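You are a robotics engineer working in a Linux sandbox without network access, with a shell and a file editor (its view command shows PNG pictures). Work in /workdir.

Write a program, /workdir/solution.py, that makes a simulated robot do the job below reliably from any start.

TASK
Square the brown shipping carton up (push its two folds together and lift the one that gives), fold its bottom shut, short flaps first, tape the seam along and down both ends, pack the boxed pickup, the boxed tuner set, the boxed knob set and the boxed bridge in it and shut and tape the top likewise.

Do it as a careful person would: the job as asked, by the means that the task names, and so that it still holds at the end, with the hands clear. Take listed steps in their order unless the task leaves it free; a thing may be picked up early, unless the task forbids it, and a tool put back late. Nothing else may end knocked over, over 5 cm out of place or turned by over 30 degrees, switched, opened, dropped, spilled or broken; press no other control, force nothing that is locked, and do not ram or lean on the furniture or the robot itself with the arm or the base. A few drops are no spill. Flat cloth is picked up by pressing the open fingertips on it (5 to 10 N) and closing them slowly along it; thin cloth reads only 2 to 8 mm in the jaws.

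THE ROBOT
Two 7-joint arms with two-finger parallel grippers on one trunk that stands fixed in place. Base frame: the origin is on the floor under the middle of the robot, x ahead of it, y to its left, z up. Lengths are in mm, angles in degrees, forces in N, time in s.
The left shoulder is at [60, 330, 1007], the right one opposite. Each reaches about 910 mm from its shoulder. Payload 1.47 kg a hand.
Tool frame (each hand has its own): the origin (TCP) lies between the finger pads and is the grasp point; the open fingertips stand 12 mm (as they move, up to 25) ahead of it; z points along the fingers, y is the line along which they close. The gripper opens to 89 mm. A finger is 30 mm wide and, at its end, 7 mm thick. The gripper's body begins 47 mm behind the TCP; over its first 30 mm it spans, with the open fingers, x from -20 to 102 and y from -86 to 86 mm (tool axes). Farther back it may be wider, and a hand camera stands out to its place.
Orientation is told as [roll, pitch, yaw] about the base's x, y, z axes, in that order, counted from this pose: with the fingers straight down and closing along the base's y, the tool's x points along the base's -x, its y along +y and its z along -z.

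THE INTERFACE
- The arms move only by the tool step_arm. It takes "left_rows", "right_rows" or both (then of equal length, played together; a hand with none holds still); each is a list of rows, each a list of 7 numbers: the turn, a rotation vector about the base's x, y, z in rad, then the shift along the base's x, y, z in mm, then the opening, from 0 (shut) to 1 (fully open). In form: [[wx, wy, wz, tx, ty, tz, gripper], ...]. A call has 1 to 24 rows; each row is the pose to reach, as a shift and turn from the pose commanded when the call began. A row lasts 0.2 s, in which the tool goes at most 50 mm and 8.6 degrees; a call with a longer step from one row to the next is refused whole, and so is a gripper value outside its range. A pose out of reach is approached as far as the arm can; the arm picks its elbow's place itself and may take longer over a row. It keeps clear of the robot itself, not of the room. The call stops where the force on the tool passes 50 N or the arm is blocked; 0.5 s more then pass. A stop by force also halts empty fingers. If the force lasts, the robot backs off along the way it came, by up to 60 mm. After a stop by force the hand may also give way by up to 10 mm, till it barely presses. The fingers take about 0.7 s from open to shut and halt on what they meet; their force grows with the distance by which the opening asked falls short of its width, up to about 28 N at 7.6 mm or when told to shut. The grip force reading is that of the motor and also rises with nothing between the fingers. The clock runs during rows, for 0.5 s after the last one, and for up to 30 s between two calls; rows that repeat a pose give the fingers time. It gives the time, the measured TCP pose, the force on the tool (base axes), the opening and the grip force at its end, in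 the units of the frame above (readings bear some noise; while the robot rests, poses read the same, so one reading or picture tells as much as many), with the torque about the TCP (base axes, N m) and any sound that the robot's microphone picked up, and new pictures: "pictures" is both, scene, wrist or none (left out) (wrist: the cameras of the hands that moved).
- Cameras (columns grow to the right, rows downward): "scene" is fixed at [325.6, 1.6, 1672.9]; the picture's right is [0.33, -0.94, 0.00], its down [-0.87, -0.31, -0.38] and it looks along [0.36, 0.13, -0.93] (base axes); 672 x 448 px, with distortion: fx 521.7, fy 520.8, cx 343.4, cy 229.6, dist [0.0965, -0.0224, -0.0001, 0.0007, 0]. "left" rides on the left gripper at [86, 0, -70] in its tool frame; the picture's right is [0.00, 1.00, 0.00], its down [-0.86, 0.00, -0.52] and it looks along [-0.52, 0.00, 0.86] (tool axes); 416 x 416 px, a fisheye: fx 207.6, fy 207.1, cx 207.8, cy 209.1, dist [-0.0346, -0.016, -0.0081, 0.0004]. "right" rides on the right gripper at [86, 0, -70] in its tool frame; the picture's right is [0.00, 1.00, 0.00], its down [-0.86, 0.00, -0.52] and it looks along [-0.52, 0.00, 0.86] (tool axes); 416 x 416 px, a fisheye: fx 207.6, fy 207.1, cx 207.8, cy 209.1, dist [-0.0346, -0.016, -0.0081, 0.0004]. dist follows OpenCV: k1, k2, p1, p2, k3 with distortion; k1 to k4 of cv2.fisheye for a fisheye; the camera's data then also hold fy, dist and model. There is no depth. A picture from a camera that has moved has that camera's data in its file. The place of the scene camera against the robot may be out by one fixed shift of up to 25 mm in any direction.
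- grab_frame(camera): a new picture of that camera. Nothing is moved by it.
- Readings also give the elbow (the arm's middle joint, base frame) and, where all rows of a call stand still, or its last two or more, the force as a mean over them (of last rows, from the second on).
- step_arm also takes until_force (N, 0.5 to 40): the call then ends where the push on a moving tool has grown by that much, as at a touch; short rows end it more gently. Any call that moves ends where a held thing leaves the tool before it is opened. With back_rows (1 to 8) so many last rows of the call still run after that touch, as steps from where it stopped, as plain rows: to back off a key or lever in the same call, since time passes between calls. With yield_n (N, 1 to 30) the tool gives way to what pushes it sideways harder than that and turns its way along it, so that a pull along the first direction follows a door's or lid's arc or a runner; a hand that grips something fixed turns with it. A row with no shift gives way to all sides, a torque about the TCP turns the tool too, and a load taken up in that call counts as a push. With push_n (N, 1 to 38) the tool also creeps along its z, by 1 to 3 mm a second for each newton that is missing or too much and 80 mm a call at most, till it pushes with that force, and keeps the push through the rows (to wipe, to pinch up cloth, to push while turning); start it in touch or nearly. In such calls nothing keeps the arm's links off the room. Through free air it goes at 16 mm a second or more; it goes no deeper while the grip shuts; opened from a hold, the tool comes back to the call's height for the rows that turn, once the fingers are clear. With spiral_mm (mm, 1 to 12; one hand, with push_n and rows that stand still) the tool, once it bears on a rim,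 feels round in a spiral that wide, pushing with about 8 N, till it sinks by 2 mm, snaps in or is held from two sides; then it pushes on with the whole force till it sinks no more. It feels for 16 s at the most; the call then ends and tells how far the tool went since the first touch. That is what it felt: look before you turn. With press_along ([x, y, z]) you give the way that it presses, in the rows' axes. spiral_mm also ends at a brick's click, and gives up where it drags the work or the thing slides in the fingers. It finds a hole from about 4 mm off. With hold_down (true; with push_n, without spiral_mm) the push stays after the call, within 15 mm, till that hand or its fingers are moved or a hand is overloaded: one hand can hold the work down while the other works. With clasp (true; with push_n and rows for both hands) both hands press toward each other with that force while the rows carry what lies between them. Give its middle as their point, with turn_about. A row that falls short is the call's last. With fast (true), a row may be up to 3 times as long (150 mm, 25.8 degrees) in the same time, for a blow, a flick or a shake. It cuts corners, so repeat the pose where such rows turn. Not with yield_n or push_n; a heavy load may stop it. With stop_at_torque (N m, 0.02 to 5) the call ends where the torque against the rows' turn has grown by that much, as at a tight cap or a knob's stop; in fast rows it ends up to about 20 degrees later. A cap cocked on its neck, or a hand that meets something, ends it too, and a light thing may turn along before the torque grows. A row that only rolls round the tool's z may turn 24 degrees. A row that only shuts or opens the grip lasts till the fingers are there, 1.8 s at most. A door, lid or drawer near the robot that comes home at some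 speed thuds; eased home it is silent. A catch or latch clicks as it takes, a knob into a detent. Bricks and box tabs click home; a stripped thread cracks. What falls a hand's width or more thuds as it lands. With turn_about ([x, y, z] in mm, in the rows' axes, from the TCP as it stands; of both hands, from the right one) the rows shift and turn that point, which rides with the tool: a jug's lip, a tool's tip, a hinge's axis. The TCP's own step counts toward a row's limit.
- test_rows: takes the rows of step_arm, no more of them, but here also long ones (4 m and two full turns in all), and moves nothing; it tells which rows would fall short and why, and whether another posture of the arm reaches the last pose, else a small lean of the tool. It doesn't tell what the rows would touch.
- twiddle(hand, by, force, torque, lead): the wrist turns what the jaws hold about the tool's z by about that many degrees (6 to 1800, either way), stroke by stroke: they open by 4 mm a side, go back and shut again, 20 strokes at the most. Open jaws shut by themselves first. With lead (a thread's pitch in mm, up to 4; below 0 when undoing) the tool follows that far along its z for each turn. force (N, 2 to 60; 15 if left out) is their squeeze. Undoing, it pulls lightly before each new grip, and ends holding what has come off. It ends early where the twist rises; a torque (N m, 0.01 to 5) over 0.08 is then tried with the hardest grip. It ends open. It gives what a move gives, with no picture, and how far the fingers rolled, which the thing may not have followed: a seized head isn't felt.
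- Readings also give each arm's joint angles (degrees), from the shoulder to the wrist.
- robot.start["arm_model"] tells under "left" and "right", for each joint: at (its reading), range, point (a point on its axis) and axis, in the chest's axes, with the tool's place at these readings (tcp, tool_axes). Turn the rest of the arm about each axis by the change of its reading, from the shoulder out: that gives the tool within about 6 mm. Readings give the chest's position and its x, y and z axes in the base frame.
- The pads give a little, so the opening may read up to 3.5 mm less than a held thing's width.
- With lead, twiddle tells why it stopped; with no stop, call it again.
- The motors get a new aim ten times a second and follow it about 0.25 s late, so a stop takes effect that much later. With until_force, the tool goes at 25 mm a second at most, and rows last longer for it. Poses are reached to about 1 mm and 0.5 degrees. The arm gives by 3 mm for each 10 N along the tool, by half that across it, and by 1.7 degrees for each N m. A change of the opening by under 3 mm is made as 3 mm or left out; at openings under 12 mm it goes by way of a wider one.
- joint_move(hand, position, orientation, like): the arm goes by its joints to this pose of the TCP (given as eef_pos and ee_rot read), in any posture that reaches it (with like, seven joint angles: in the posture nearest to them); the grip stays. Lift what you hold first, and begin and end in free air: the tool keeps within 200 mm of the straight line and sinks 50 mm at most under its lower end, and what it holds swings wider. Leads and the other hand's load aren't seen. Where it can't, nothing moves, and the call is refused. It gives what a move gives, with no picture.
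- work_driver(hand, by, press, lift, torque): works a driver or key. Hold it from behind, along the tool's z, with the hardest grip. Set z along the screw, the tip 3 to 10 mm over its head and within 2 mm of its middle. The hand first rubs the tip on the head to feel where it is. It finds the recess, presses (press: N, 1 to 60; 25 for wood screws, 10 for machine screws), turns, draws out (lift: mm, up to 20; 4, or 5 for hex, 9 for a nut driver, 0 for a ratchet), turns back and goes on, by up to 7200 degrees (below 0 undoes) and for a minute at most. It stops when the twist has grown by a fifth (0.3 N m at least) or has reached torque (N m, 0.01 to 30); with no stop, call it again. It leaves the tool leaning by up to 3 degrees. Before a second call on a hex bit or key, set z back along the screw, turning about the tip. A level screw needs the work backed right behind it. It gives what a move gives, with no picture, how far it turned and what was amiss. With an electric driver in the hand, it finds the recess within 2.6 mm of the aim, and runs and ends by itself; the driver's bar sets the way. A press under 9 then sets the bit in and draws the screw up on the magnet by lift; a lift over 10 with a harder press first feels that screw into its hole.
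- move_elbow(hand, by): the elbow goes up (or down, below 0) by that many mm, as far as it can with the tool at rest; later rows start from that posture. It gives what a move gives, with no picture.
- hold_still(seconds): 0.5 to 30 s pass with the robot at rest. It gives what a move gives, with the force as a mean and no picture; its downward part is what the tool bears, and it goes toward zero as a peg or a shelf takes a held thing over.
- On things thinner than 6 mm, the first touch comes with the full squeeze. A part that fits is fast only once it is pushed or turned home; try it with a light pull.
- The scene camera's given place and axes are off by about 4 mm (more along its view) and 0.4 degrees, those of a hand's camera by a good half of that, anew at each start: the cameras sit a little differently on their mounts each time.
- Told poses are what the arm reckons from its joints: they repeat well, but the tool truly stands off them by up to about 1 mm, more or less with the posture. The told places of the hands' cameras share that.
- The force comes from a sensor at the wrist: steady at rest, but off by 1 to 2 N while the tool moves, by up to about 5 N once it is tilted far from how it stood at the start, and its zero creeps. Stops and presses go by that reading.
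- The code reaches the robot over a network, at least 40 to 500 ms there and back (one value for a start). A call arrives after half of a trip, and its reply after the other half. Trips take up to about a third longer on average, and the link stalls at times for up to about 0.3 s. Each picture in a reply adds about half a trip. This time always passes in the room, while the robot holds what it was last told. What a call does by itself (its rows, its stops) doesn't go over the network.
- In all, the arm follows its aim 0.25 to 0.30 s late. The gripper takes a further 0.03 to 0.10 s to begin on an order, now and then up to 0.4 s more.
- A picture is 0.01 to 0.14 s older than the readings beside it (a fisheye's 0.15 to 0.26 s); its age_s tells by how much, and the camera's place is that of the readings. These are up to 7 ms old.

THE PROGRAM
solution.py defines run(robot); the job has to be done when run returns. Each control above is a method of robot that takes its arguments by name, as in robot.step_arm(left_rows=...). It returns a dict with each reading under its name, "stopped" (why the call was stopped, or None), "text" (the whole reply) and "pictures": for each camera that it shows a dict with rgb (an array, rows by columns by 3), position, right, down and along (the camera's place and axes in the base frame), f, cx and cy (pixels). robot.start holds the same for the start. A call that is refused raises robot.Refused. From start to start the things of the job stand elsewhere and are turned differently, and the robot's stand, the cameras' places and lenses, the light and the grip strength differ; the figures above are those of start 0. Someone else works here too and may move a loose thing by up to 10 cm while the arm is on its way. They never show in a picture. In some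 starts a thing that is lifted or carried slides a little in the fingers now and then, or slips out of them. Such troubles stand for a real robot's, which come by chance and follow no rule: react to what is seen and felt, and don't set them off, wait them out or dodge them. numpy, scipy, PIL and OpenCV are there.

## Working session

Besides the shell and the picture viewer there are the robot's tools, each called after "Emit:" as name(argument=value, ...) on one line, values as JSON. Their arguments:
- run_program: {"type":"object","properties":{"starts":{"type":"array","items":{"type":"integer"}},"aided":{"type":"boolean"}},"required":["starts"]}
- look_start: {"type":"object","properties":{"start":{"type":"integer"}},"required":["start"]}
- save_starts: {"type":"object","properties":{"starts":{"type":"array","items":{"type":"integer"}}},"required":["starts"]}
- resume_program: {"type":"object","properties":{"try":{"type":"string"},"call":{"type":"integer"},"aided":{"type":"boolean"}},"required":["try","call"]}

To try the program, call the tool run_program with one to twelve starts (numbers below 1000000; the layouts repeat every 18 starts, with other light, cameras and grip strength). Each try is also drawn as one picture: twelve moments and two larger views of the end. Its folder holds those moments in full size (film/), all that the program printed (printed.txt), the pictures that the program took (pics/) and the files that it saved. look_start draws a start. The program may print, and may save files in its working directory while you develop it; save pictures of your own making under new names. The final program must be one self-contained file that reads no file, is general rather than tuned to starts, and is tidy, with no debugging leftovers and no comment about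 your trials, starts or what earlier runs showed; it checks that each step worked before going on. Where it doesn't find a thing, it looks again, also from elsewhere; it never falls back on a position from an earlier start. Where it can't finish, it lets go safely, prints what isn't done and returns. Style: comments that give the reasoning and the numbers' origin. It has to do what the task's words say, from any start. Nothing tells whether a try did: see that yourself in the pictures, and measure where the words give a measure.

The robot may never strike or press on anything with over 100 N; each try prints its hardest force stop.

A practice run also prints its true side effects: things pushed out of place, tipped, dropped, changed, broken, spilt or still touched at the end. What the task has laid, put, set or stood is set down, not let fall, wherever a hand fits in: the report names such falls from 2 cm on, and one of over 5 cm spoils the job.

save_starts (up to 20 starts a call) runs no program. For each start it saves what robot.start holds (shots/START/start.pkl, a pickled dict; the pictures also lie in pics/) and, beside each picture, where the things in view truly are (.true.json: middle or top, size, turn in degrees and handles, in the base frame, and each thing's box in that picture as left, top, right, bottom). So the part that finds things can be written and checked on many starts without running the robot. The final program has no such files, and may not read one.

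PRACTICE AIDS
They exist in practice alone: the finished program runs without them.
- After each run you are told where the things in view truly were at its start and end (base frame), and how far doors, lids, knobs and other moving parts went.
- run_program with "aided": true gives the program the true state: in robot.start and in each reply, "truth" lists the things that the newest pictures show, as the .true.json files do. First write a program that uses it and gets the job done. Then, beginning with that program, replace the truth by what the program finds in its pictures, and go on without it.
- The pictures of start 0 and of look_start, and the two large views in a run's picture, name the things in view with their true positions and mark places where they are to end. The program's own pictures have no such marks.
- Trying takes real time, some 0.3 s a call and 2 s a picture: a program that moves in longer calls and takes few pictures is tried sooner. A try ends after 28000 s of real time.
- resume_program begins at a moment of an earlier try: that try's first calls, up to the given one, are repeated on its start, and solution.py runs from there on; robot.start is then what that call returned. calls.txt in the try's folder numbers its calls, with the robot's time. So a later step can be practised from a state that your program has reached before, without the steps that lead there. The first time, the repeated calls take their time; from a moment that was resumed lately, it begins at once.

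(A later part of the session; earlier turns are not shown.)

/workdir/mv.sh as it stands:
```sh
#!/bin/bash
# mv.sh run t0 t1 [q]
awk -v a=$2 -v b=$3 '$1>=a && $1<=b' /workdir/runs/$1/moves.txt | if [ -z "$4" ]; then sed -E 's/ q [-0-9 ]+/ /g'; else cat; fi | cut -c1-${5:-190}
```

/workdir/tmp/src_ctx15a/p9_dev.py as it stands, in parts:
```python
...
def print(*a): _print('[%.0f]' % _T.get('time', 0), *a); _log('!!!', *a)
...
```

```bash
cd /workdir; awk '$1>=150 && $1<=410 || /!!!/' runs/068_start408/dev.txt | grep -v "spot box" | cut -c1-165 | head -42; ./mv.sh 068_start408 164 215 q 150
```

```text
151 _ach.creased.look.see carton  ((490, -17) turned -12, [88, 48]) [0.37, 0.3, 0.3] err -4.5 -0.5 -0.1 z866 tilt90 backB=51 frontB=43 frontT=2 leftB=88 leftW=88 rig
151 _ach.creased.bends flap_angle left 42   t0.0
151 _ach.creased.bends flap_angle right 50   t0.0
154 _ach.tape.look.see carton  ((491, -19) turned -13, [88, 48]) [0.37, 0.28] err -3.3 -1.5 -1.3 z866 tilt90 backB=51 frontB=43 frontT=2 leftB=88 leftW=88 rightB=88 
160 _ach.tape.see carton  ((489, -16) turned -12, [90, 90]) [0.35] err -5.7 +0.6 -0.2 z866 tilt90 backB=90 frontB=90 frontT=2 leftB=90 leftW=88 rightB=90 t0.6
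165 _ach.tape.fetch_gun.approach.spot gun  (558, -397) turned 1 [0.77, 0.77] err +0.4 -0.1 +0.3 t0.3
167 _ach.tape.fetch_gun.approach.spot gun  (557, -397) turned 1 [0.76, 0.76] err -0.7 +0.2 +0.3 t0.3
182   seat [ 0.8 -1.   4.5] [0.62] true [1.  0.  9.2] 0.7 y-17.9 roller err [-0.7 -1.   6.7]
!!! Trying to tape the bottom: the gun has slid in the jaws.
188   seat [1.5 0.  7.5] [0.68] true [1.4 0.  8.1] 0.4 y-17.1 roller err [-0.   0.   2.2]
!!! Letting go: the right hand fell short of its pose.
!!! Letting go: the right hand fell short of its pose.
204 _ach.survey.spot gun  (554, -399) turned 1 [0.72, 0.71] err -1.7 -1.0 +0.1 t0.4
208 _ach.taped.look.see carton  ((473, 5) turned -20, [88, 48]) [0.41, 0.4, 0.31] err -5.3 -0.6 -1.1 z866 tilt90 backB=53 frontB=53 frontT=2 leftB=89 leftW=88 rightB
211 _ach.tape.look.see carton  ((474, 5) turned -19, [88, 48]) [0.41, 0.31] err -4.0 +0.1 -0.3 z866 tilt90 backB=53 frontB=53 frontT=2 leftB=89 leftW=88 rightB=89 t1
218 _ach.tape.see carton  ((472, 7) turned -20, [90, 90]) [0.34] err -7.0 +1.4 -0.9 z866 tilt90 backB=90 frontB=90 frontT=2 leftB=90 leftW=88 rightB=90 t0.6
223 _ach.tape.fetch_gun.approach.spot gun  (556, -398) turned 1 [0.77, 0.77] err +0.2 -0.6 +0.1 t0.3
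225 _ach.tape.fetch_gun.approach.spot gun  (556, -398) turned 1 [0.78, 0.78] err +0.6 -0.6 +0.3 t0.4
239   seat [-6.3 -1.5  0.2] [0.49] true [-1.9  0.  28.6] -4.6 y-17.4 roller err [-7.1 -1.5 21.3]
!!! Trying to tape the bottom: the gun has slid in the jaws.
!!! Letting go: the gun left the right hand.
254 _ach.survey.spot gun  (703, -278) turned -75 [0.7, 0.16] err +91.9 +233.9 +81.8 t0.4
260 _ach.taped.look.see carton  ((466, 18) turned -23, [88, 48]) [0.41, 0.41, 0.32] err -4.2 -0.9 +0.3 z866 tilt90 backB=53 frontB=53 frontT=2 leftB=89 leftW=88 righ
286 _ach.tape.ready_gun.survey.spot gun  (478, -405) turned 5 [0.71, 0.11] err -2.3 -0.0 -0.2 t0.5
292 _ach.tape.look.see carton  ((467, 17) turned -23, [88, 48]) [0.41, 0.31] err -2.6 -1.4 +0.4 z866 tilt90 backB=53 frontB=53 frontT=2 leftB=89 leftW=88 rightB=89 t
300 _ach.tape.see carton  ((466, 21) turned -24, [90, 90]) [0.35] err -4.2 +1.7 -1.2 z866 tilt90 backB=90 frontB=90 frontT=2 leftB=90 leftW=88 rightB=90 t0.6
306 _ach.tape.fetch_gun.approach.spot gun  (481, -405) turned 5 [0.77, 0.77] err +0.7 -0.3 +0.0 t0.4
308 _ach.tape.fetch_gun.approach.spot gun  (481, -404) turned 5 [0.77, 0.77] err +0.3 +0.1 -0.2 t0.4
322   seat [ 0.1 -0.8  2.5] [0.77] true [-0.  -0.   1.5] 1.8 y-17.1 roller err [ 0.2 -0.8 -1.1]
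324   seat [-0.2 -1.   2.9] [0.76] true [-0.4  0.   1.3] 1.4 y-18.2 roller err [ 0.2 -1.   0.7]
335   seat [ 0.5 -1.8  2.9] [0.74] true [0.6 0.  1.9] 1.5 y-18.1 roller err [-0.  -1.8 -0.3]
!!! Trying to tape the bottom: the right hand fell short of its pose.
!!! Letting go: the right hand fell short of its pose.
!!! Letting go: the right hand fell short of its pose.
!!! Letting go: the right hand fell short of its pose.
384 _ach.survey.spot gun  None [0.25, 0.14] true (507, -271) turned 132 t0.5
384 _ach.survey.spot gun  None [0.25, 0.14] true (507, -271) turned 132 t0.4
390 _ach.survey.spot gun  None [0.48, 0.3] true (507, -271) turned 132 t0.4
390 _ach.survey.spot gun  None [0.39, 0.16] true (507, -271) turned 132 t0.4
394 _ach.survey.spot gun  None [0.54, 0.17] true (507, -271) turned 132 t0.4
394 _ach.survey.spot gun  None [0.25, 0.16] true (507, -271) turned 132 t0.5
397 _ach.survey.spot gun  None [0.47, 0.12] true (507, -271) turned 132 t0.4
164.4 fetch_gun:1961 |r 585 -397 919 F 0.1 0.0 0.3 w49/0 q -9 14 2 107 -0 59 -8  
165.2 approach:1843 |r 585 -397 919 F -0.2 0.0 0.3 w49/0 q -9 14 2 107 -0 59 -8  
166.8 approach:1843 |r 555 -398 836 F -0.8 0.0 -0.2 w49/0 q -9 16 2 120 -0 44 -8  
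168.1 fetch_gun:1964 |r 556 -397 821 F 0.1 0.3 0.0 w49/0 q -9 18 2 120 -1 42 -8  
170.7 grasp:1462 |r 556 -396 771 F -0.5 -0.3 -0.2 w49/0 q -9 24 1 121 -1 35 -8  
171.9 grasp:1464 |r 556 -397 771 F -0.8 -0.1 0.8 w22/23 q -9 24 1 121 -1 35 -8  
177.3 take:1479 |r 549 -425 890 F 0.5 -0.7 -3.1 w22/23 q -50 51 20 84 45 104 -23  
178.7 take:1479 |r 543 -409 944 F 0.5 -0.9 -3.1 w22/22 q -51 46 20 89 53 108 -5  
181.9 tape:1545 |r 669 -77 979 F 0.1 -0.7 -3.6 w22/23 q -22 38 31 101 88 66 48  
183.4 lift_off:1496 |r 686 -82 980 F 0.4 -0.8 -3.4 w22/23 q -21 41 30 96 87 66 50  
185.4 lift_off:1502 |r 586 -196 987 F 0.4 -0.5 -3.4 w22/23 q -36 21 27 120 83 78 27  
187.6 put_back:1485 |r 540 -412 943 F 0.5 -0.5 -2.8 w22/23 q -51 42 18 94 54 105 -6  
193.2 put_back:1487 |r 553 -405 785 F 0.6 -0.1 -1.1 w22/24 q -19 22 7 121 12 38 -23  
194.3 put_back:1487 |r 555 -398 783 F -1.4 -1.2 8.3 w22/23 q -10 21 2 123 -1 34 -8  
196.1 release:1473 |r 553 -398 784 F -0.5 0.0 0.0 w49/0 q -10 21 2 124 -0 33 -9  
197.5 let_go:1768 |l 428 7 950 F 1.1 -1.2 3.3 w89/1 q 39 -10 3 144 77 16 88 |r 553 -398 802 F -0.2 -0.1 -0.3 w49/0 q -10 18 2 123 -1 37 -8  
198.9 let_go:1768 |l 420 24 966 F 0.6 -0.1 -0.3 w89/0 q 37 -16 3 147 70 19 94 |r 552 -398 827 F -0.2 -0.2 -0.1 w49/0 q -10 16 2 123 -1 40 -8  
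200.8 rise:1778 |l 420 24 1032 F 0.7 0.0 -0.7 w88/0 q 30 -23 6 144 53 27 111 |r 551 -398 1031 F -0.2 0.0 -0.4 w49/0 q -9 2 2 104 0 72 -9  
204.2 travel:1784 |l 520 200 1060 F 0.1 0.6 0.1 w88/0 q 13 -0 3 102 0 78 106 |r 520 -200 1060 F -0.3 -0.1 0.1 w89/0 q 2 -1 13 102 -0 78 106  
208.3 travel:1784 |l 509 82 1081 F 0.1 0.2 -0.1 w88/0 q 14 3 4 99 25 77 91 |r 468 -114 1080 F -0.2 -0.5 0.2 w89/0 q 4 -15 12 119 28 65 109  
211.1 travel:1784 |l 506 98 1081 F 0.3 0.2 -0.2 w88/0 q 13 4 3 96 25 82 82 |r 439 -89 1080 F -0.3 -0.2 0.4 w89/0 q 5 -21 17 125 28 60 121  
214.8 hold_shut:1402 |l 421 22 1008 F 0.4 -0.1 -0.8 w88/0 q 17 -20 16 142 64 34 96  
```

```bash
cd /workdir && sed -n 150,285p src/p1b_find.py
```

```text
    """A box's edges and, on its printed top, the white stripe and the round logo."""
    long, wide, high = size
    strokes = [borders(faces(size)[:4], 12)]
    if printed:
        strokes += [line((-long / 2, wide / 4, high / 2), (long / 2, wide / 4, high / 2), 12),
                    circle((0.32 * wide - long / 2, -wide / 8, high / 2), wide / 4, 10)]
    return np.vstack(strokes)


def inks(colours):
    """How far colours (against the mat's) are those of the blue, the red and the green box, from 0 to 1."""
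    _, warm, green = np.moveaxis(colours, -1, 0)
    return {'pickup': ramp(-warm, 0.2, 0.4), 'tuner set': ramp(-green, 0.08, 0.2),
            'knob set': ramp(green - 0.3 * np.abs(warm), 0.06, 0.16)}


def ink(colours, name):
    """1 where colours are those of this box, -1 where they are another's."""
    bright, warm, _ = np.moveaxis(colours, -1, 0)
    black = ramp(-bright, 0, 0.3) * ramp(-warm, -0.3, -0.1)        # shadows are dark too, but warm
    shown = inks(colours)
    own, others = shown.pop(name, black), np.max([*shown.values()], axis=0)
    return own * (1 - others) - others


def dyed(views, box):
    """How clearly a box's ink shows on any of its faces, since glare may wash one out. The black box shows none."""
    shares = np.linspace(0.25, 0.75, 5)
    points = np.array([[corner + i * a + j * b for i in shares for j in shares]
                       for corner, a, b in placed(faces(box.size), box.c, box.R)])
    shown = {name: np.nan_to_num(part).mean(axis=-1).max()
             for name, part in inks(np.array([view.colour(points) for view in views])).items()}
    return ramp(shown[box.name], 0, 0.5) if box.name in shown else 1 - ramp(max(shown.values()), 0.5, 1)


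def marked(views, box):
    """How clearly the stripe and the logo stand out from a box's top. A plain top tells half as much."""
    long, wide, high = box.size
    along = np.linspace(-1, 1, 8)
    parts = ([box.at((0.125 + 0.275 * e) * long, u * wide, high / 2) for e in along for u in (-0.3, -0.15, 0, 0.15)],
             [box.at(0.42 * e * long, u * wide, high / 2) for e in along for u in (0.33, 0.42)],
             box.c + circle((0.32 * wide - long / 2, -wide / 8, high / 2), wide / 6, 4).reshape(-1, 3) @ box.R.T)
    ground, stripe, logo = (np.ma.masked_invalid([view.colour(np.array(part)) for view in views]).mean(axis=1) for part in parts)
    clearness = (np.minimum(stripe, logo) - ground)[:, 0] / 0.4 if box.printed else ink(ground, box.name) / 2
    return np.clip(clearness.filled(0).max(), 0, 1)


def fit_box(views, rough, far, turned):
    """(box, score) near a rough guess. Edges alone would not tell one box from another, or from a shadow."""
    place, score = fit_place(views, box_strokes(rough.size, rough.printed), rough, far, turned, faces(rough.size), 2.5)
    box = rough.at_place(place)
    return box, 0.7 * score + 0.2 * dyed(views, box) + 0.1 * marked(views, box)


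def find_box(views, area, name, gun, last, tumbled, least):
    """A box that lies with its printed top up or, if it may have tumbled, on any long face."""
    long, wide, high = BOXES[name][0]

    def terms(e, u):
        top = (np.abs(e) < long / 2) & (np.abs(u) < wide / 2)
        logo = np.hypot(e - 0.32 * wide + long / 2, u + wide / 8) < wide / 4
        return [(light, top & (u > wide / 4), 0.3), (light, logo, 0.3),
                (ink(plan.colours, name) - 0.6 * light, top & (u < wide / 4) & ~logo, 1)]

    plan = Plan(views, area, TABLE + high)
    light = np.tanh((plan.bright - ndimage.gaussian_filter(np.nan_to_num(plan.bright), 5)) / 0.25)
    guesses = [Box(name, (long, wide, high), True, place.raised(TABLE + high / 2))
               for place, _ in plan.match(terms, 57, range(-180, 180, 12), 5)]
    for size in ((long, wide, high), (long, high, wide)) if tumbled else ():
        plan = Plan(views, area, TABLE + size[2])
        guesses += [Box(name, size, False, place.raised(TABLE + size[2] / 2))
                    for place, _ in plan.match_block(ink(plan.colours, name), *size[:2], range(0, 180, 12), 3)]
    # The gun's red handle and round hub look much like a box's print.
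    taken = [*gun_outline(gun), gun.at(ROLL[0], -ROLL[1])] if gun else []
    guesses = [guess for guess in guesses if all(norm(guess.c - point) > 33 for point in taken)]
    return best_of((fit_box(views, guess, 10, 12) for guess in guesses + [last] if guess), least)


def hand_strokes():
    """The open fingers' outline and the double rim of the gripper's body, in the tool frame."""
    edges = []
    for s in (1, -1):
        edges += [line((-12.9, s * 44.4, -20), (-12.9, s * 44.4, 6), 7), line((-10, s * 44.4, 10.1), (10, s * 44.4, 10.1), 7),
                  line((14, s * 46, 12.3), (14, s * 50, 12.3)), line((14, s * 53.2, 7), (14, s * 54.5, -12), 7)]
        edges += [line((33, 0, z), (33, s * 30, z - 0.7), 15) for z in (-50.1, -51.5)]
    return np.vstack(edges)


class Eyes:
    """The two hand cameras. They come much closer to the work than the scene camera does."""

    def __init__(self, robot, arms):
        self.robot, self.arms = robot, arms
        self.mount = dict.fromkeys(HANDS, np.zeros(3))      # a camera's true place against its told one, in the tool frame
        self.cast = dict.fromkeys(HANDS, 0.0)

    def picture(self, hand):
        reply = self.robot.grab_frame(camera=hand)
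        self.arms.now = {**self.arms.now, **reply}
        return reply['pictures'][hand]

    def view(self, hand, hide=(), picture=None):
        picture = picture or self.picture(hand)
        own = self.arms.pose(hand)
        hidden = [*hand_parts(own), hand_outline(self.arms.pose(OTHER[hand])), *hide]
        return View(picture, hidden, own.R @ self.mount[hand], self.cast[hand])

    def views(self, hide=()):
        return [self.view(hand, hide) for hand in HANDS]

    def calibrate(self, hand):
        """Each camera sits a few mm off its told place; where its own open fingers appear shows by how much."""
        picture = self.picture(hand)
        pose = self.arms.pose(hand)
        seen, score = fit([View(picture)], hand_strokes(), pose, (9, 9, 9, 0, 0, 0), step=1.5)
        if score < 0.5:
            raise Trouble('the %s camera does not show its fingers' % hand)
        self.mount[hand], self.cast[hand] = (pose.p - seen.p) @ pose.R, 0.0
        self.cast[hand] = mat_colour(self.view(hand, picture=picture))

    def gun_seat(self, last):
        """The gun's pose in the right tool frame, from its roll just under the camera, or None.

        It slides along its handle and swings about the pads far more easily than it shifts
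        across them, and the picture hardly tells a swing from that shift; so the shift is sought last.
        """
        picture = self.picture('right')
        hand = self.arms.pose('right')
        views = [View(picture, hand_parts(hand), hand.R @ self.mount['right'])]
        seat = (hand.p + hand.R @ last.p, hand.R @ last.R)
        rough = best_of((fit(views, roll_strokes(24) + HUB, (seat[0] + slid * seat[1][:, 0], seat[1]), (9, 2, 0, 0, 14, 0), step=2)
                         for slid in (0, -15, 15, 30, 45, 60)), 0.42)
        if not rough:
            return None
        hub, _ = fit(views, roll_strokes(24), (rough.p + rough.R @ HUB, rough.R), (1, 1, 1, 0, 1, 0), step=1)
        return Pose((hub.p - hub.R @ HUB - hand.p) @ hand.R, hand.R.T @ hub.R)
```

```bash
cd /workdir && ./mv.sh 068_start408 228 250 q 170; echo; ./mv.sh 068_start408 334 384 q 190; echo; grep -E "seat|!!!" runs/068_start401/dev.txt | head -5 | cut -c1-140; ./mv.sh 068_start401 168 196 q 150
```

```text
228.7 grasp:1462 |r 555 -398 771 F -0.1 -0.1 0.3 w49/0 q -9 24 1 122 -0 35 -9  
229.9 grasp:1464 |r 555 -398 771 F -0.3 0.0 0.7 w22/23 q -9 24 1 122 -0 35 -9  
235.3 take:1479 |r 542 -411 942 F 0.6 -0.2 -3.3 w22/23 q -50 46 18 89 54 110 -5  
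238.7 tape:1545 |r 642 -78 979 F 0.1 -0.6 -3.1 w22/22 q -26 30 35 113 100 61 39  
240.4 lift_off:1496 |r 659 -84 979 F 0.4 -0.5 -3.6 w22/23 q -25 33 34 110 98 61 41  
242.3 lift_off:1502 |r 547 -182 979 F 0.3 -0.3 -3.4 w22/23 q -36 5 30 136 94 70 25  
245.0 put_back:1485 |r 545 -410 938 F 0.7 -0.5 1.0 w0/18 q -51 37 17 100 57 98 -8  stopped in row 8 (right hand): the held thing left the tool; the commanded 
246.4 let_go:1768 |l 416 38 950 F 1.2 -0.9 2.7 w89/2 q 19 -16 14 147 76 30 81 |r 542 -434 942 F 0.7 -0.2 1.0 w0/19 q -53 38 16 97 56 101 -7  
247.7 rise:1778 |l 415 39 1032 F 0.7 0.1 -0.9 w88/0 q 15 -25 14 143 60 39 99 |r 542 -434 1032 F 0.5 -0.3 0.8 w0/19 q -54 30 18 96 59 106 1  

335.2 tape:1558 |r 448 26 1109 F 0.8 -1.0 4.9 w22/22 q 13 -19 18 143 130 50 16 rip, rip 
336.3 feel:1538 |r 449 26 1109 F 0.8 -0.9 3.5 w22/23 q 15 -19 15 143 130 49 16  
339.1 tape:1566 |l 569 129 996 F 0.7 0.1 -0.5 w54/0 q -2 19 14 91 25 78 70  
343.7 tape:1567 |r 276 103 1075 F 0.9 -0.5 3.2 w22/23 q 22 -35 41 154 169 38 -18 rip, rip, rip, rip 
346.1 tape:1568 |l 520 18 958 F 0.4 0.4 -0.9 w54/0 q 7 17 18 102 28 64 78  
347.5 tape:1570 |l 520 18 945 F -1.1 1.3 6.8 w54/2 q 7 18 18 102 28 63 77  
348.3 tape:1571 |l 520 18 945 F -3.1 2.4 12.0 w55/3 q 8 18 18 102 28 63 77  
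349.2 feel:1538 |r 276 102 1076 F 0.5 -0.7 1.2 w22/23 q 22 -35 41 154 169 38 -17  
352.8 tape:1575 |r 233 123 1050 F 0.5 -0.6 -3.3 w22/23 q 5 -57 70 154 175 39 0  
353.8 tape:1580 |r 239 121 1052 F -2.8 0.8 -0.3 w22/23 q 5 -56 69 155 174 40 1  
354.6 feel:1538 |r 241 120 1053 F -4.1 2.0 0.4 w22/22 q 4 -56 68 155 174 41 1  
356.0 tape:1580 |r 242 119 1030 F -2.4 1.3 -3.0 w22/23 q -2 -71 79 156 176 44 17 rip 
356.8 feel:1538 |r 244 119 1030 F -4.1 1.7 -2.7 w22/23 q -2 -71 79 156 175 45 18  
358.2 tape:1580 |r 244 119 1009 F -2.2 1.4 -2.9 w22/23 q -3 -115 97 158 175 48 65 rip 
359.1 feel:1538 |r 245 119 1009 F -4.3 1.8 -2.6 w22/22 q -3 -115 97 158 175 48 65  
360.6 tape:1584 |r 278 104 1034 F -3.4 1.9 -3.8 w23/23 q -12 -105 88 160 173 58 67 snap 
361.9 lift_off:1496 |r 264 109 1034 F 0.6 -0.7 -3.0 w22/23 q -8 -99 87 159 171 52 61  
366.3 lift_off:1502 |r 330 -80 1013 F 0.6 -0.4 -3.3 w22/23 q 20 -46 0 178 124 57 -7  
367.1 lift_off:1496 |r 329 -80 1013 F 0.5 -0.4 -3.6 w22/23 q 20 -46 0 178 124 57 -7  
369.5 lift_off:1502 |r 329 -80 1013 F 0.4 -0.2 -3.1 w22/23 q 22 -46 -1 178 124 57 -8  
370.4 lift_off:1496 |r 329 -79 1014 F 0.4 -0.4 -3.2 w22/23 q 22 -46 -1 178 124 56 -8  
372.6 lift_off:1502 |r 328 -80 1013 F 0.7 -0.5 -3.4 w22/23 q 22 -47 -0 178 125 56 -7  
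373.4 lift_off:1496 |r 328 -80 1014 F 0.4 -0.3 -3.4 w22/23 q 22 -47 -0 178 125 56 -7  
375.9 lift_off:1502 |r 329 -79 1016 F 0.6 -0.8 -3.2 w22/23 q 20 -47 1 178 124 57 -6  
377.1 rise:1778 |l 520 19 1016 F 0.3 0.3 -0.8 w54/0 q 7 15 18 95 27 72 82 |r 329 -79 1029 F 0.4 -0.6 -3.4 w22/23 q 21 -50 1 177 123 55 -3  stopped in row 3 (left hand): the held thing left t
377.9 rise:1778 |l 519 18 1031 F 0.2 0.4 -0.8 w54/0 q 7 15 18 93 27 74 83 |r 329 -79 1032 F 0.3 -0.4 -3.1 w22/23 q 21 -50 2 177 122 54 -2  
382.3 travel:1784 |l 520 199 1060 F 0.2 0.4 -0.5 w88/0 q 5 -0 11 102 0 78 105 |r 520 -200 1060 F -0.2 0.2 0.0 w89/0 q -14 -0 29 102 0 78 105  

180   seat [2.4 1.5 4.7] [0.65] true [ 4.4 -0.   7.5] 0.7 y-17.6 roller err [-2.6  1.5  8.8]
!!! Trying to tape the bottom: the gun has slid in the jaws.
188   seat [2.7 1.5 7.9] [0.7] true [3.8 0.  7.3] 0.9 y-15.4 roller err [-1.1  1.5  3. ]
252   seat [-0.2  0.8  2.9] [0.75] true [ 2.3 -0.   1.6] -0.9 y-17.3 roller err [-2.5  0.8  4.3]
254   seat [-0.5  0.5  4. ] [0.72] true [ 1.8 -0.   1.6] -0.9 y-18.1 roller err [-2.3  0.5  1.8]
169.2 grasp:1464 |r 616 -441 771 F 0.4 -0.3 0.4 w22/28 q -17 34 6 105 -5 42 -5  
174.9 take:1479 |r 604 -460 917 F -1.6 1.9 -4.9 w22/28 q -53 63 29 66 45 105 -3  
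176.2 take:1479 |r 601 -453 945 F -1.6 1.6 -4.7 w22/28 q -55 59 29 71 49 106 5  
180.0 tape:1545 |r 732 -95 980 F -1.4 1.9 -4.9 w22/28 q -22 54 36 78 72 66 60  
182.2 lift_off:1496 |r 750 -98 980 F -1.2 2.0 -4.8 w22/28 q -20 57 35 72 70 67 63  
185.2 lift_off:1502 |r 660 -219 990 F -1.3 1.9 -4.8 w22/28 q -39 39 34 97 69 76 37  
188.0 put_back:1485 |r 598 -457 947 F -1.6 1.5 -4.6 w22/28 q -55 57 29 72 48 105 6  
194.3 put_back:1487 |r 610 -449 783 F -0.7 -0.6 -4.0 w22/28 q -25 32 11 106 3 43 -18  
195.5 put_back:1487 |r 610 -442 778 F -0.5 -0.3 -3.9 w22/28 q -18 31 7 108 -5 39 -9  
```

```bash
cd /workdir && cat > tmp/seats.py <<'EOF'
import glob,re
# all changes of the true seat between consecutive checks within one hold
for f in sorted(glob.glob('runs/0[456]*/dev.txt')):
    out=[];last=None
    for l in open(f):
        if 'fetch_gun' in l: last=([0,0,2],0)
        m=re.search(r'^(\d+) +seat .*true \[(.*?)\] (\S+) y',l)
        if m and last:
            p=list(map(float,m.group(2).split())); d=float(m.group(3))
            if max(abs(a-b) for a,b in zip(p,last[0]))>4 or abs(d-last[1])>4: out.append('%s:%s %s'%(m.group(1),[round(x) for x in p],d))
            last=(p,d)
    if out: print(f[5:-8],'; '.join(out))
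print(len(glob.glob('runs/0[456]*/dev.txt')))
EOF
./py tmp/seats.py | cut -c1-200; grep -l "gun left\|gun has slid" runs/0[3-6]*/printed.txt
```

```text
041_start15 222:[-2, 0, 2] -3.1
046_start10 171:[3, 0, 1] 4.8
046_start2 183:[4, 0, 2] -0.5; 583:[4, 0, 2] -0.8
046_start6 198:[6, 0, 2] 8.2; 729:[100, 0, -25] -17.1
050_start10 183:[28, 0, 0] 3.9; 236:[24, 0, 2] 3.7; 282:[43, 0, -2] -2.5; 338:[30, 0, 3] 8.9; 384:[52, 0, -6] -7.3; 440:[25, 0, 2] 3.3
050_start11 196:[45, 0, -5] -3.2; 249:[11, 0, 2] 2.8; 296:[48, 0, -1] -3.4; 352:[21, 0, 2] 2.5; 397:[48, 0, -15] -9.4; 462:[16, 0, 2] 3.2
050_start2 230:[48, 0, -6] -2.8; 286:[16, 0, 2] 2.1; 332:[45, 0, 1] -2.5; 388:[24, 0, 2] 3.2; 438:[50, 0, 0] -3.1; 495:[16, 0, 2] 1.8
050_start9 166:[43, 0, 1] -0.1; 221:[14, 0, 6] 3.0; 265:[13, 0, 3] 2.1; 317:[12, 0, 2] 1.8; 361:[49, 0, -2] -1.6; 419:[15, 0, 3] 2.5
053_start41 572:[48, 0, 4] -9.0; 677:[8, 0, 2] 2.6
059_start115 183:[7, 0, 2] 4.1
066_start123 254:[96, 0, 8] -3.3
067_start121 216:[10, 0, 0] 3.6
068_start401 180:[4, 0, 8] 0.7
068_start402 663:[-3, 0, 10] -1.9
068_start407 718:[6, 0, 2] 3.4
068_start408 182:[1, 0, 9] 0.7; 239:[-2, 0, 29] -4.6; 415:[70, 0, 130] 130.0
106
runs/038_start13/printed.txt
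runs/046_start6/printed.txt
runs/048_start10/printed.txt
runs/048_start11/printed.txt
runs/048_start2/printed.txt
runs/048_start9/printed.txt
runs/050_start10/printed.txt
runs/050_start11/printed.txt
runs/050_start2/printed.txt
runs/050_start9/printed.txt
runs/053_start41/printed.txt
runs/068_start401/printed.txt
runs/068_start408/printed.txt
```

```bash
cd /workdir && ls runs/068_start408 && sed -n '128,131p' runs/068_start408/calls.txt | cut -c1-300; grep -rhi "short" runs/0[0-3]*/printed.txt | cut -c1-260 | sort | uniq -c | sort -rn | head -8; sed -n 95,194p src/p1a_fit.py
```

```text
calls.txt
dev.txt
film
film.png
moves.txt
pics
printed.txt
solution.py
views.jsonl
128 229.9 s step_arm
129 235.3 s step_arm
130 238.7 s step_arm
131 238.8 s grab_frame
      1 right hand would fall short: row 1 (row 1: joint 7 at its end (1 is at the shoulder); short by 0.0 mm and 24.0 degrees; another posture of the arm reaches the last pose)
      1   CARTON short (554, -71) turned -8 z 792.0 tilt 90 backB=90 frontB=90 leftB=90 leftT=57 leftW=88 rightB=90 rightT=58
      1   CARTON short (548, -69) turned -5 z 866.0 tilt 90 leftB=66 leftW=87 rightB=64
      1   CARTON short (516, -48) turned -6 z 866.0 tilt 90 leftB=65 leftW=87 rightB=65
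      1   CARTON short (502, 30) turned -6 z 792.0 tilt 90 backB=90 frontB=90 leftB=90 leftT=58 leftW=87 rightB=90 rightT=59
      1   CARTON short (450, 80) turned -6 z 792.0 tilt 90 backB=90 backT=-2 frontB=90 leftB=90 leftT=58 leftW=88 rightB=90 rightT=58
      1   CARTON short (447, 80) turned -2 z 866.0 tilt 90 leftB=66 leftW=87 rightB=65
      1    SHORT right 25.1 54.7 ['left hand out of reach, approached as far as the arm can: row 17 (row 17: the arm would meet the other arm; short by 21.0 mm and 4.0 degrees)', "left joints allow a turn about the tool's z of: [100.0, -260.0]", "right joints allow a 
    return np.vstack([line(*ends, length) for corner, a, b in panels
                      for ends in ((corner, corner + a), (corner, corner + b),
                                   (corner + a, corner + a + b), (corner + b, corner + a + b))])


def faces(size):
    """The panels of a block round the origin."""
    sides = np.diag(np.array(size, float))
    return [(-sides.sum(axis=0) / 2 + far * sides[k], sides[k - 1], sides[k - 2]) for k in range(3) for far in (0, 1)]


def placed(panels, origin, R):
    return [(origin + R @ corner, R @ a, R @ b) for corner, a, b in panels]


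def carried(strokes, frame, changes):
    """Strokes given in a frame (origin, axes), for each of several shifts and turns in its own axes."""
    turns = frame[1] @ Rotation.from_rotvec(np.radians(changes[:, 3:6])).as_matrix()
    moved = (strokes.reshape(-1, 3) @ turns.transpose(0, 2, 1)).reshape(-1, *strokes.shape)
    return moved + (frame[0] + changes[:, :3] @ frame[1].T)[:, None, None]


def fit(views, strokes, frame, reach, panels=(), step=4.0):
    """The frame near `frame` in which the model's strokes lie best on edges, and how well (0 to 1).

    `reach` bounds the three shifts and the three turns. All of it is searched in
    steps of `step` mm; then the steps are halved round the best few, down to 0.3 mm.
    """
    origin, R = frame[:2]
    seen = [(view, strokes[view.sees(origin + strokes @ R.T, placed(panels, origin, R))]) for view in views]
    seen = [(view, own) for view, own in seen if len(own)]
    count = sum(len(own) for _, own in seen)
    if count < 6:
        return Pose(origin, R), 0.0
    arm = np.sqrt((strokes ** 2).sum(axis=2).mean())
    steps = step * np.repeat([1, math.degrees(1 / arm)], 3) * (np.array(reach) > 0)
    changes = np.array(list(itertools.product(*(s * np.arange(-round(r / s), round(r / s) + 1) if r else [0]
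                                                for r, s in zip(reach, steps)))), float)
    neighbours = np.array(list(itertools.product(*((-1, 0, 1) if r else (0,) for r in reach))))
    while True:
        # A stroke that moves out of sight counts as much as one on no edge at all.
        scores = np.concatenate([sum(np.nan_to_num(view.contrast(carried(own, frame, part), step), nan=0.15).sum(axis=1)
                                     for view, own in seen) / count
                                 for part in np.array_split(changes, len(changes) // 1000 + 1)])
        best = changes[np.argsort(-scores)[:16 if step > 2 else 4]]
        if step < 0.45:
            turned = Rotation.from_rotvec(np.radians(best[0, 3:])).as_matrix()
            return Pose(origin + R @ best[0, :3], R @ turned), float(scores.max())
        step, steps = step / 2, steps / 2
        changes = np.unique((best[:, None] + neighbours * steps).reshape(-1, 6).round(6), axis=0)


def fit_place(views, strokes, place, far, turned, panels=(), step=4.0):
    """As `fit`, for a thing that stands on the table."""
    pose, score = fit(views, strokes, (place.c, place.R), (far, far, 0, 0, 0, turned), panels, step)
    return Place(*pose.p, place.yaw + wrap(bearing(pose.R[:, 0]) - place.yaw)), score


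def ramp(values, low, high):
    return np.clip((values - low) / (high - low), 0, 1)


class Plan:
    """What views show of an area (its corners) on the level z, as if seen from straight above."""
    CELL = 3.0

    def __init__(self, views, area, z):
        self.points = self.grid(*area) + z * Z
        colours = np.array([view.colour(self.points) for view in views])
        # Where views overlap, the one that sees the plane most finely counts most.
        weights = np.array([((view.at[2] - z) / np.linalg.norm(self.points - view.at, axis=2) ** 3) ** 2
                            for view in views])[..., None] * np.isfinite(colours)
        self.colours = np.nansum(colours * weights, axis=0) / np.where(weights.any(axis=0), weights.sum(axis=0), np.nan)
        self.bright, self.warm, self.green = np.moveaxis(self.colours, -1, 0)

    def grid(self, low, high):
        xs, ys = (np.arange(a, b + 1, self.CELL) for a, b in zip(low, high))
        return np.stack(np.broadcast_arrays(xs[:, None], ys, 0), axis=2)

    def match(self, terms, radius, yaws, count=1):
        """The best few (place, score) for a shape.

        `terms(e, u)` lists (layer, region, weight): the layer's mean over that region
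        of the shape counts so much. What no view shows counts as 0.
        """
        scores, half = [], self.CELL * math.ceil(radius / self.CELL)
        for yaw in yaws:
            e, u, _ = np.moveaxis(self.grid((-half, -half), (half, half)) @ turn(Z, yaw), -1, 0)
            scores.append(sum(cv2.filter2D(np.float32(np.nan_to_num(layer)), -1, np.float32(weight * region / region.sum()),
                                           borderType=cv2.BORDER_CONSTANT) for layer, region, weight in terms(e, u)))
        best, turned = np.max(scores, axis=0), np.argmax(scores, axis=0)
        peaks = sorted(zip(*np.nonzero(best == ndimage.maximum_filter(best, 7))), key=lambda cell: -best[cell])
        return [(Place(*self.points[cell], yaws[turned[cell]]), float(best[cell])) for cell in peaks[:count]]

    def match_block(self, layer, long, wide, yaws, count=1):
        """As `match`, for a rectangle at whose outline a layer steps from 1 down to 0."""
        def terms(e, u):
            out = np.maximum(np.abs(e) - long / 2, np.abs(u) - wide / 2)
            return [(layer - 0.5, np.abs(out + 8 * s) < 8, s) for s in (1, -1)]
        return self.match(terms, math.hypot(long, wide) / 2 + 24, yaws, count)
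```

```bash
cd /workdir && grep -l gun_seat tmp/*.py *.py | grep -v -e final -e drysrc | head; cat ev.py | head -60
```

```text
tmp/ed1.py
tmp/ed4.py
tmp/ed5.py
tmp/t20.py
tmp/t83.py
dry.py
solution.py
"""dev harness for the eyes"""
import sys, glob, re, time, types, pickle, os, numpy as np, cv2
from scipy.spatial.transform import Rotation as Rot
import views as VW
from PIL import Image
from montage import montage
S=types.ModuleType('S')
exec(compile(''.join(open(f).read() for f in ['src/p0_head.py','src/p1a_fit.py']+[f for f in ['src/p1b_find.py','src/p2_plan.py','src/p3_steps.py'] if os.path.exists(f)]),'S','exec'),S.__dict__)
CN='brown shipping carton'; D=np.diag([-1.,1,-1])
RUNS=sorted(os.path.dirname(f) for f in glob.glob('/workdir/runs/*/views.jsonl'))
_c={}
def views(run):
    if run not in _c: _c[run]=VW.views(run)
    return _c[run]
def pose(v,h):
    n=v['now']; return S.Pose(np.array(n[h+'_eef_pos']),Rot.from_euler('xyz',n[h+'_ee_rot'],degrees=True).as_matrix()@D,n[h+'_grip_width']/89)
MOUNT={}; CAST={}
def tool(v):
    """tool pose from the told camera"""
    p=VW.pic(v); a=np.radians(31.2); MR=np.array([(0,1,0),(-np.cos(a),0,-np.sin(a)),(-np.sin(a),0,np.cos(a))]).T
    R=np.column_stack([p[k] for k in ('right','down','along')])@MR.T
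    return S.Pose(p['position']-R@(86,0,-70),R,v['now'][v['cam']+'_grip_width']/89)
def mount(v):
    k=v['run'],v['cam']
    if k not in MOUNT:
        v0=[x for x in views('/workdir/runs/'+v['run']) if x['cam']==v['cam'] and x['tag'] in ('flat','_ach.wake','wake')][0]; P=tool(v0)
        f,sc=S.fit([S.View(VW.pic(v0))],S.hand_strokes(),P,(9,9,9,0,0,0),step=1.5); MOUNT[k]=(P.p-f.p)@P.R
    return MOUNT[k]
def cast(v):
    k=v['run'],v['cam']
    if k not in CAST:
        v0=[x for x in views('/workdir/runs/'+v['run']) if x['cam']==v['cam'] and x['tag'] in ('flat','_ach.wake','wake')][0]
        CAST[k]=S.mat_colour(view(v0,raw=True)) if hasattr(S,'mat_colour') else 0.
    return CAST[k]
def view(v,raw=False,hide=()):
    p=VW.pic(v); h=v['cam']; o='left' if h=='right' else 'right'; P=tool(v)
    w=S.View(p,S.hand_parts(P)+[S.hand_outline(pose(v,o))]+list(hide),P.R@mount(v),0. if raw else cast(v)); w.rgb=p['rgb']; return w
def groups(run,pat):
    """consecutive wrist views with the same tag and time -> (tag, [v], truth)"""
    G=[]; T={}
    for v in views(run):
        T={**T,**v['T']}
        if v['cam']=='scene': continue
        if G and G[-1][0]==v['tag'] and G[-1][1][0]['now']['time']==v['now']['time'] and G[-1][1][-1]['cam']!=v['cam']: G[-1][1].append(v); G[-1][2]=T
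        else: G.append([v['tag'],[v],T])
    return [g for g in G if re.fullmatch(pat,g[0])]
def draw(w,*sets,scale=2,mask=False):
    im=w.rgb.copy()
    if mask: im[w.hidden]=im[w.hidden]//2+np.uint8((60,0,60))
    im=cv2.resize(im,None,fx=scale,fy=scale,interpolation=cv2.INTER_CUBIC)
    for st,col in zip(sets,((0,255,0),(0,255,255),(255,0,255))):
        for p in ((w.pixels(st.reshape(-1,3))+.5)*scale-.5): cv2.circle(im,(int(round(p[0])),int(round(p[1]))),1,col,-1)
    return Image.fromarray(im)
def true_flat(T):
    t=T[CN+' back wall']; v=-S.unit(t['axis']); c=np.array(t['centre'])+75*np.cross(S.Z,v); return S.Place(c[0],c[1],740,S.bearing(v))
def true_gun(T):
    t=T['red tape gun']; return S.Place(*(np.array(t['centre'])+S.turn(S.Z,t['yaw'])@(-42,-17,0))[:2],769,t['yaw'])
def true_box(T,n): t=T['boxed '+n]; return S.Place(*t['centre'],t['yaw'])
def true_carton(T):
    r=T[CN]; yaw=S.wrap(r['yaw'],180); P=S.Place(0,0,0,yaw); ins=np.array(T[CN+' inside']['top']); rc=np.array(r['centre'])
```

```bash
cd /workdir && cat tmp/t83.py; cat views.py | head -30
```

```text
from un import *
for rn in sys.argv[1:]:
    r=Run(rn); print(rn); calls=[l.split() for l in open(r.d+'/calls.txt')]
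    grabs=[c for c in calls if c[-1]=='grab_frame']; ids=list(r.F)[-len(grabs):]
    last=S.Pose(2*S.Z,np.eye(3))
    for n,c in zip(ids,grabs):
        if 'right' not in os.path.basename(r.F[n]): continue
        p=cam.load(r.F[n]); P=tl(p,22/89)
        if abs(P.R[2,2])>0.3: 
            last=S.Pose(2*S.Z,np.eye(3)); continue
        class A:
            now={}
            def pose(s,h): return P
        e=S.Eyes(None,A()); e.picture=lambda h:p; e.mount['right']=r.m['right']
        s=e.gun_seat(last); last=s or last
        print('  call',c[0],c[1],'pic',n,P.p.round(),s and (s.p.round(1),round(float(np.degrees(S.rotation_vector(s.R))[1]),1),(s.p+s.R@S.ROLLER-S.ROLLER).round(1)))
"""views(run) -> list of dicts: tag, cam, pic (camera dict), truth (by name), now"""
import json, glob, os, numpy as np, cam
def views(run):
    if not os.path.isdir(run): run=glob.glob(f'/workdir/runs/{run}*')[0]
    V=[json.loads(l) for l in open(run+'/views.jsonl')]
    P=sorted(glob.glob(run+'/pics/*.png')); P=P[len(P)-len(V):]
    for v,p in zip(V,P):
        assert v['cam'] in p,(v['cam'],p)
        v['path']=p; v['T']={t['name']:t for t in v['truth']}; v['run']=os.path.basename(run)
    return V
def pic(v): return cam.load(v['path'])
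```

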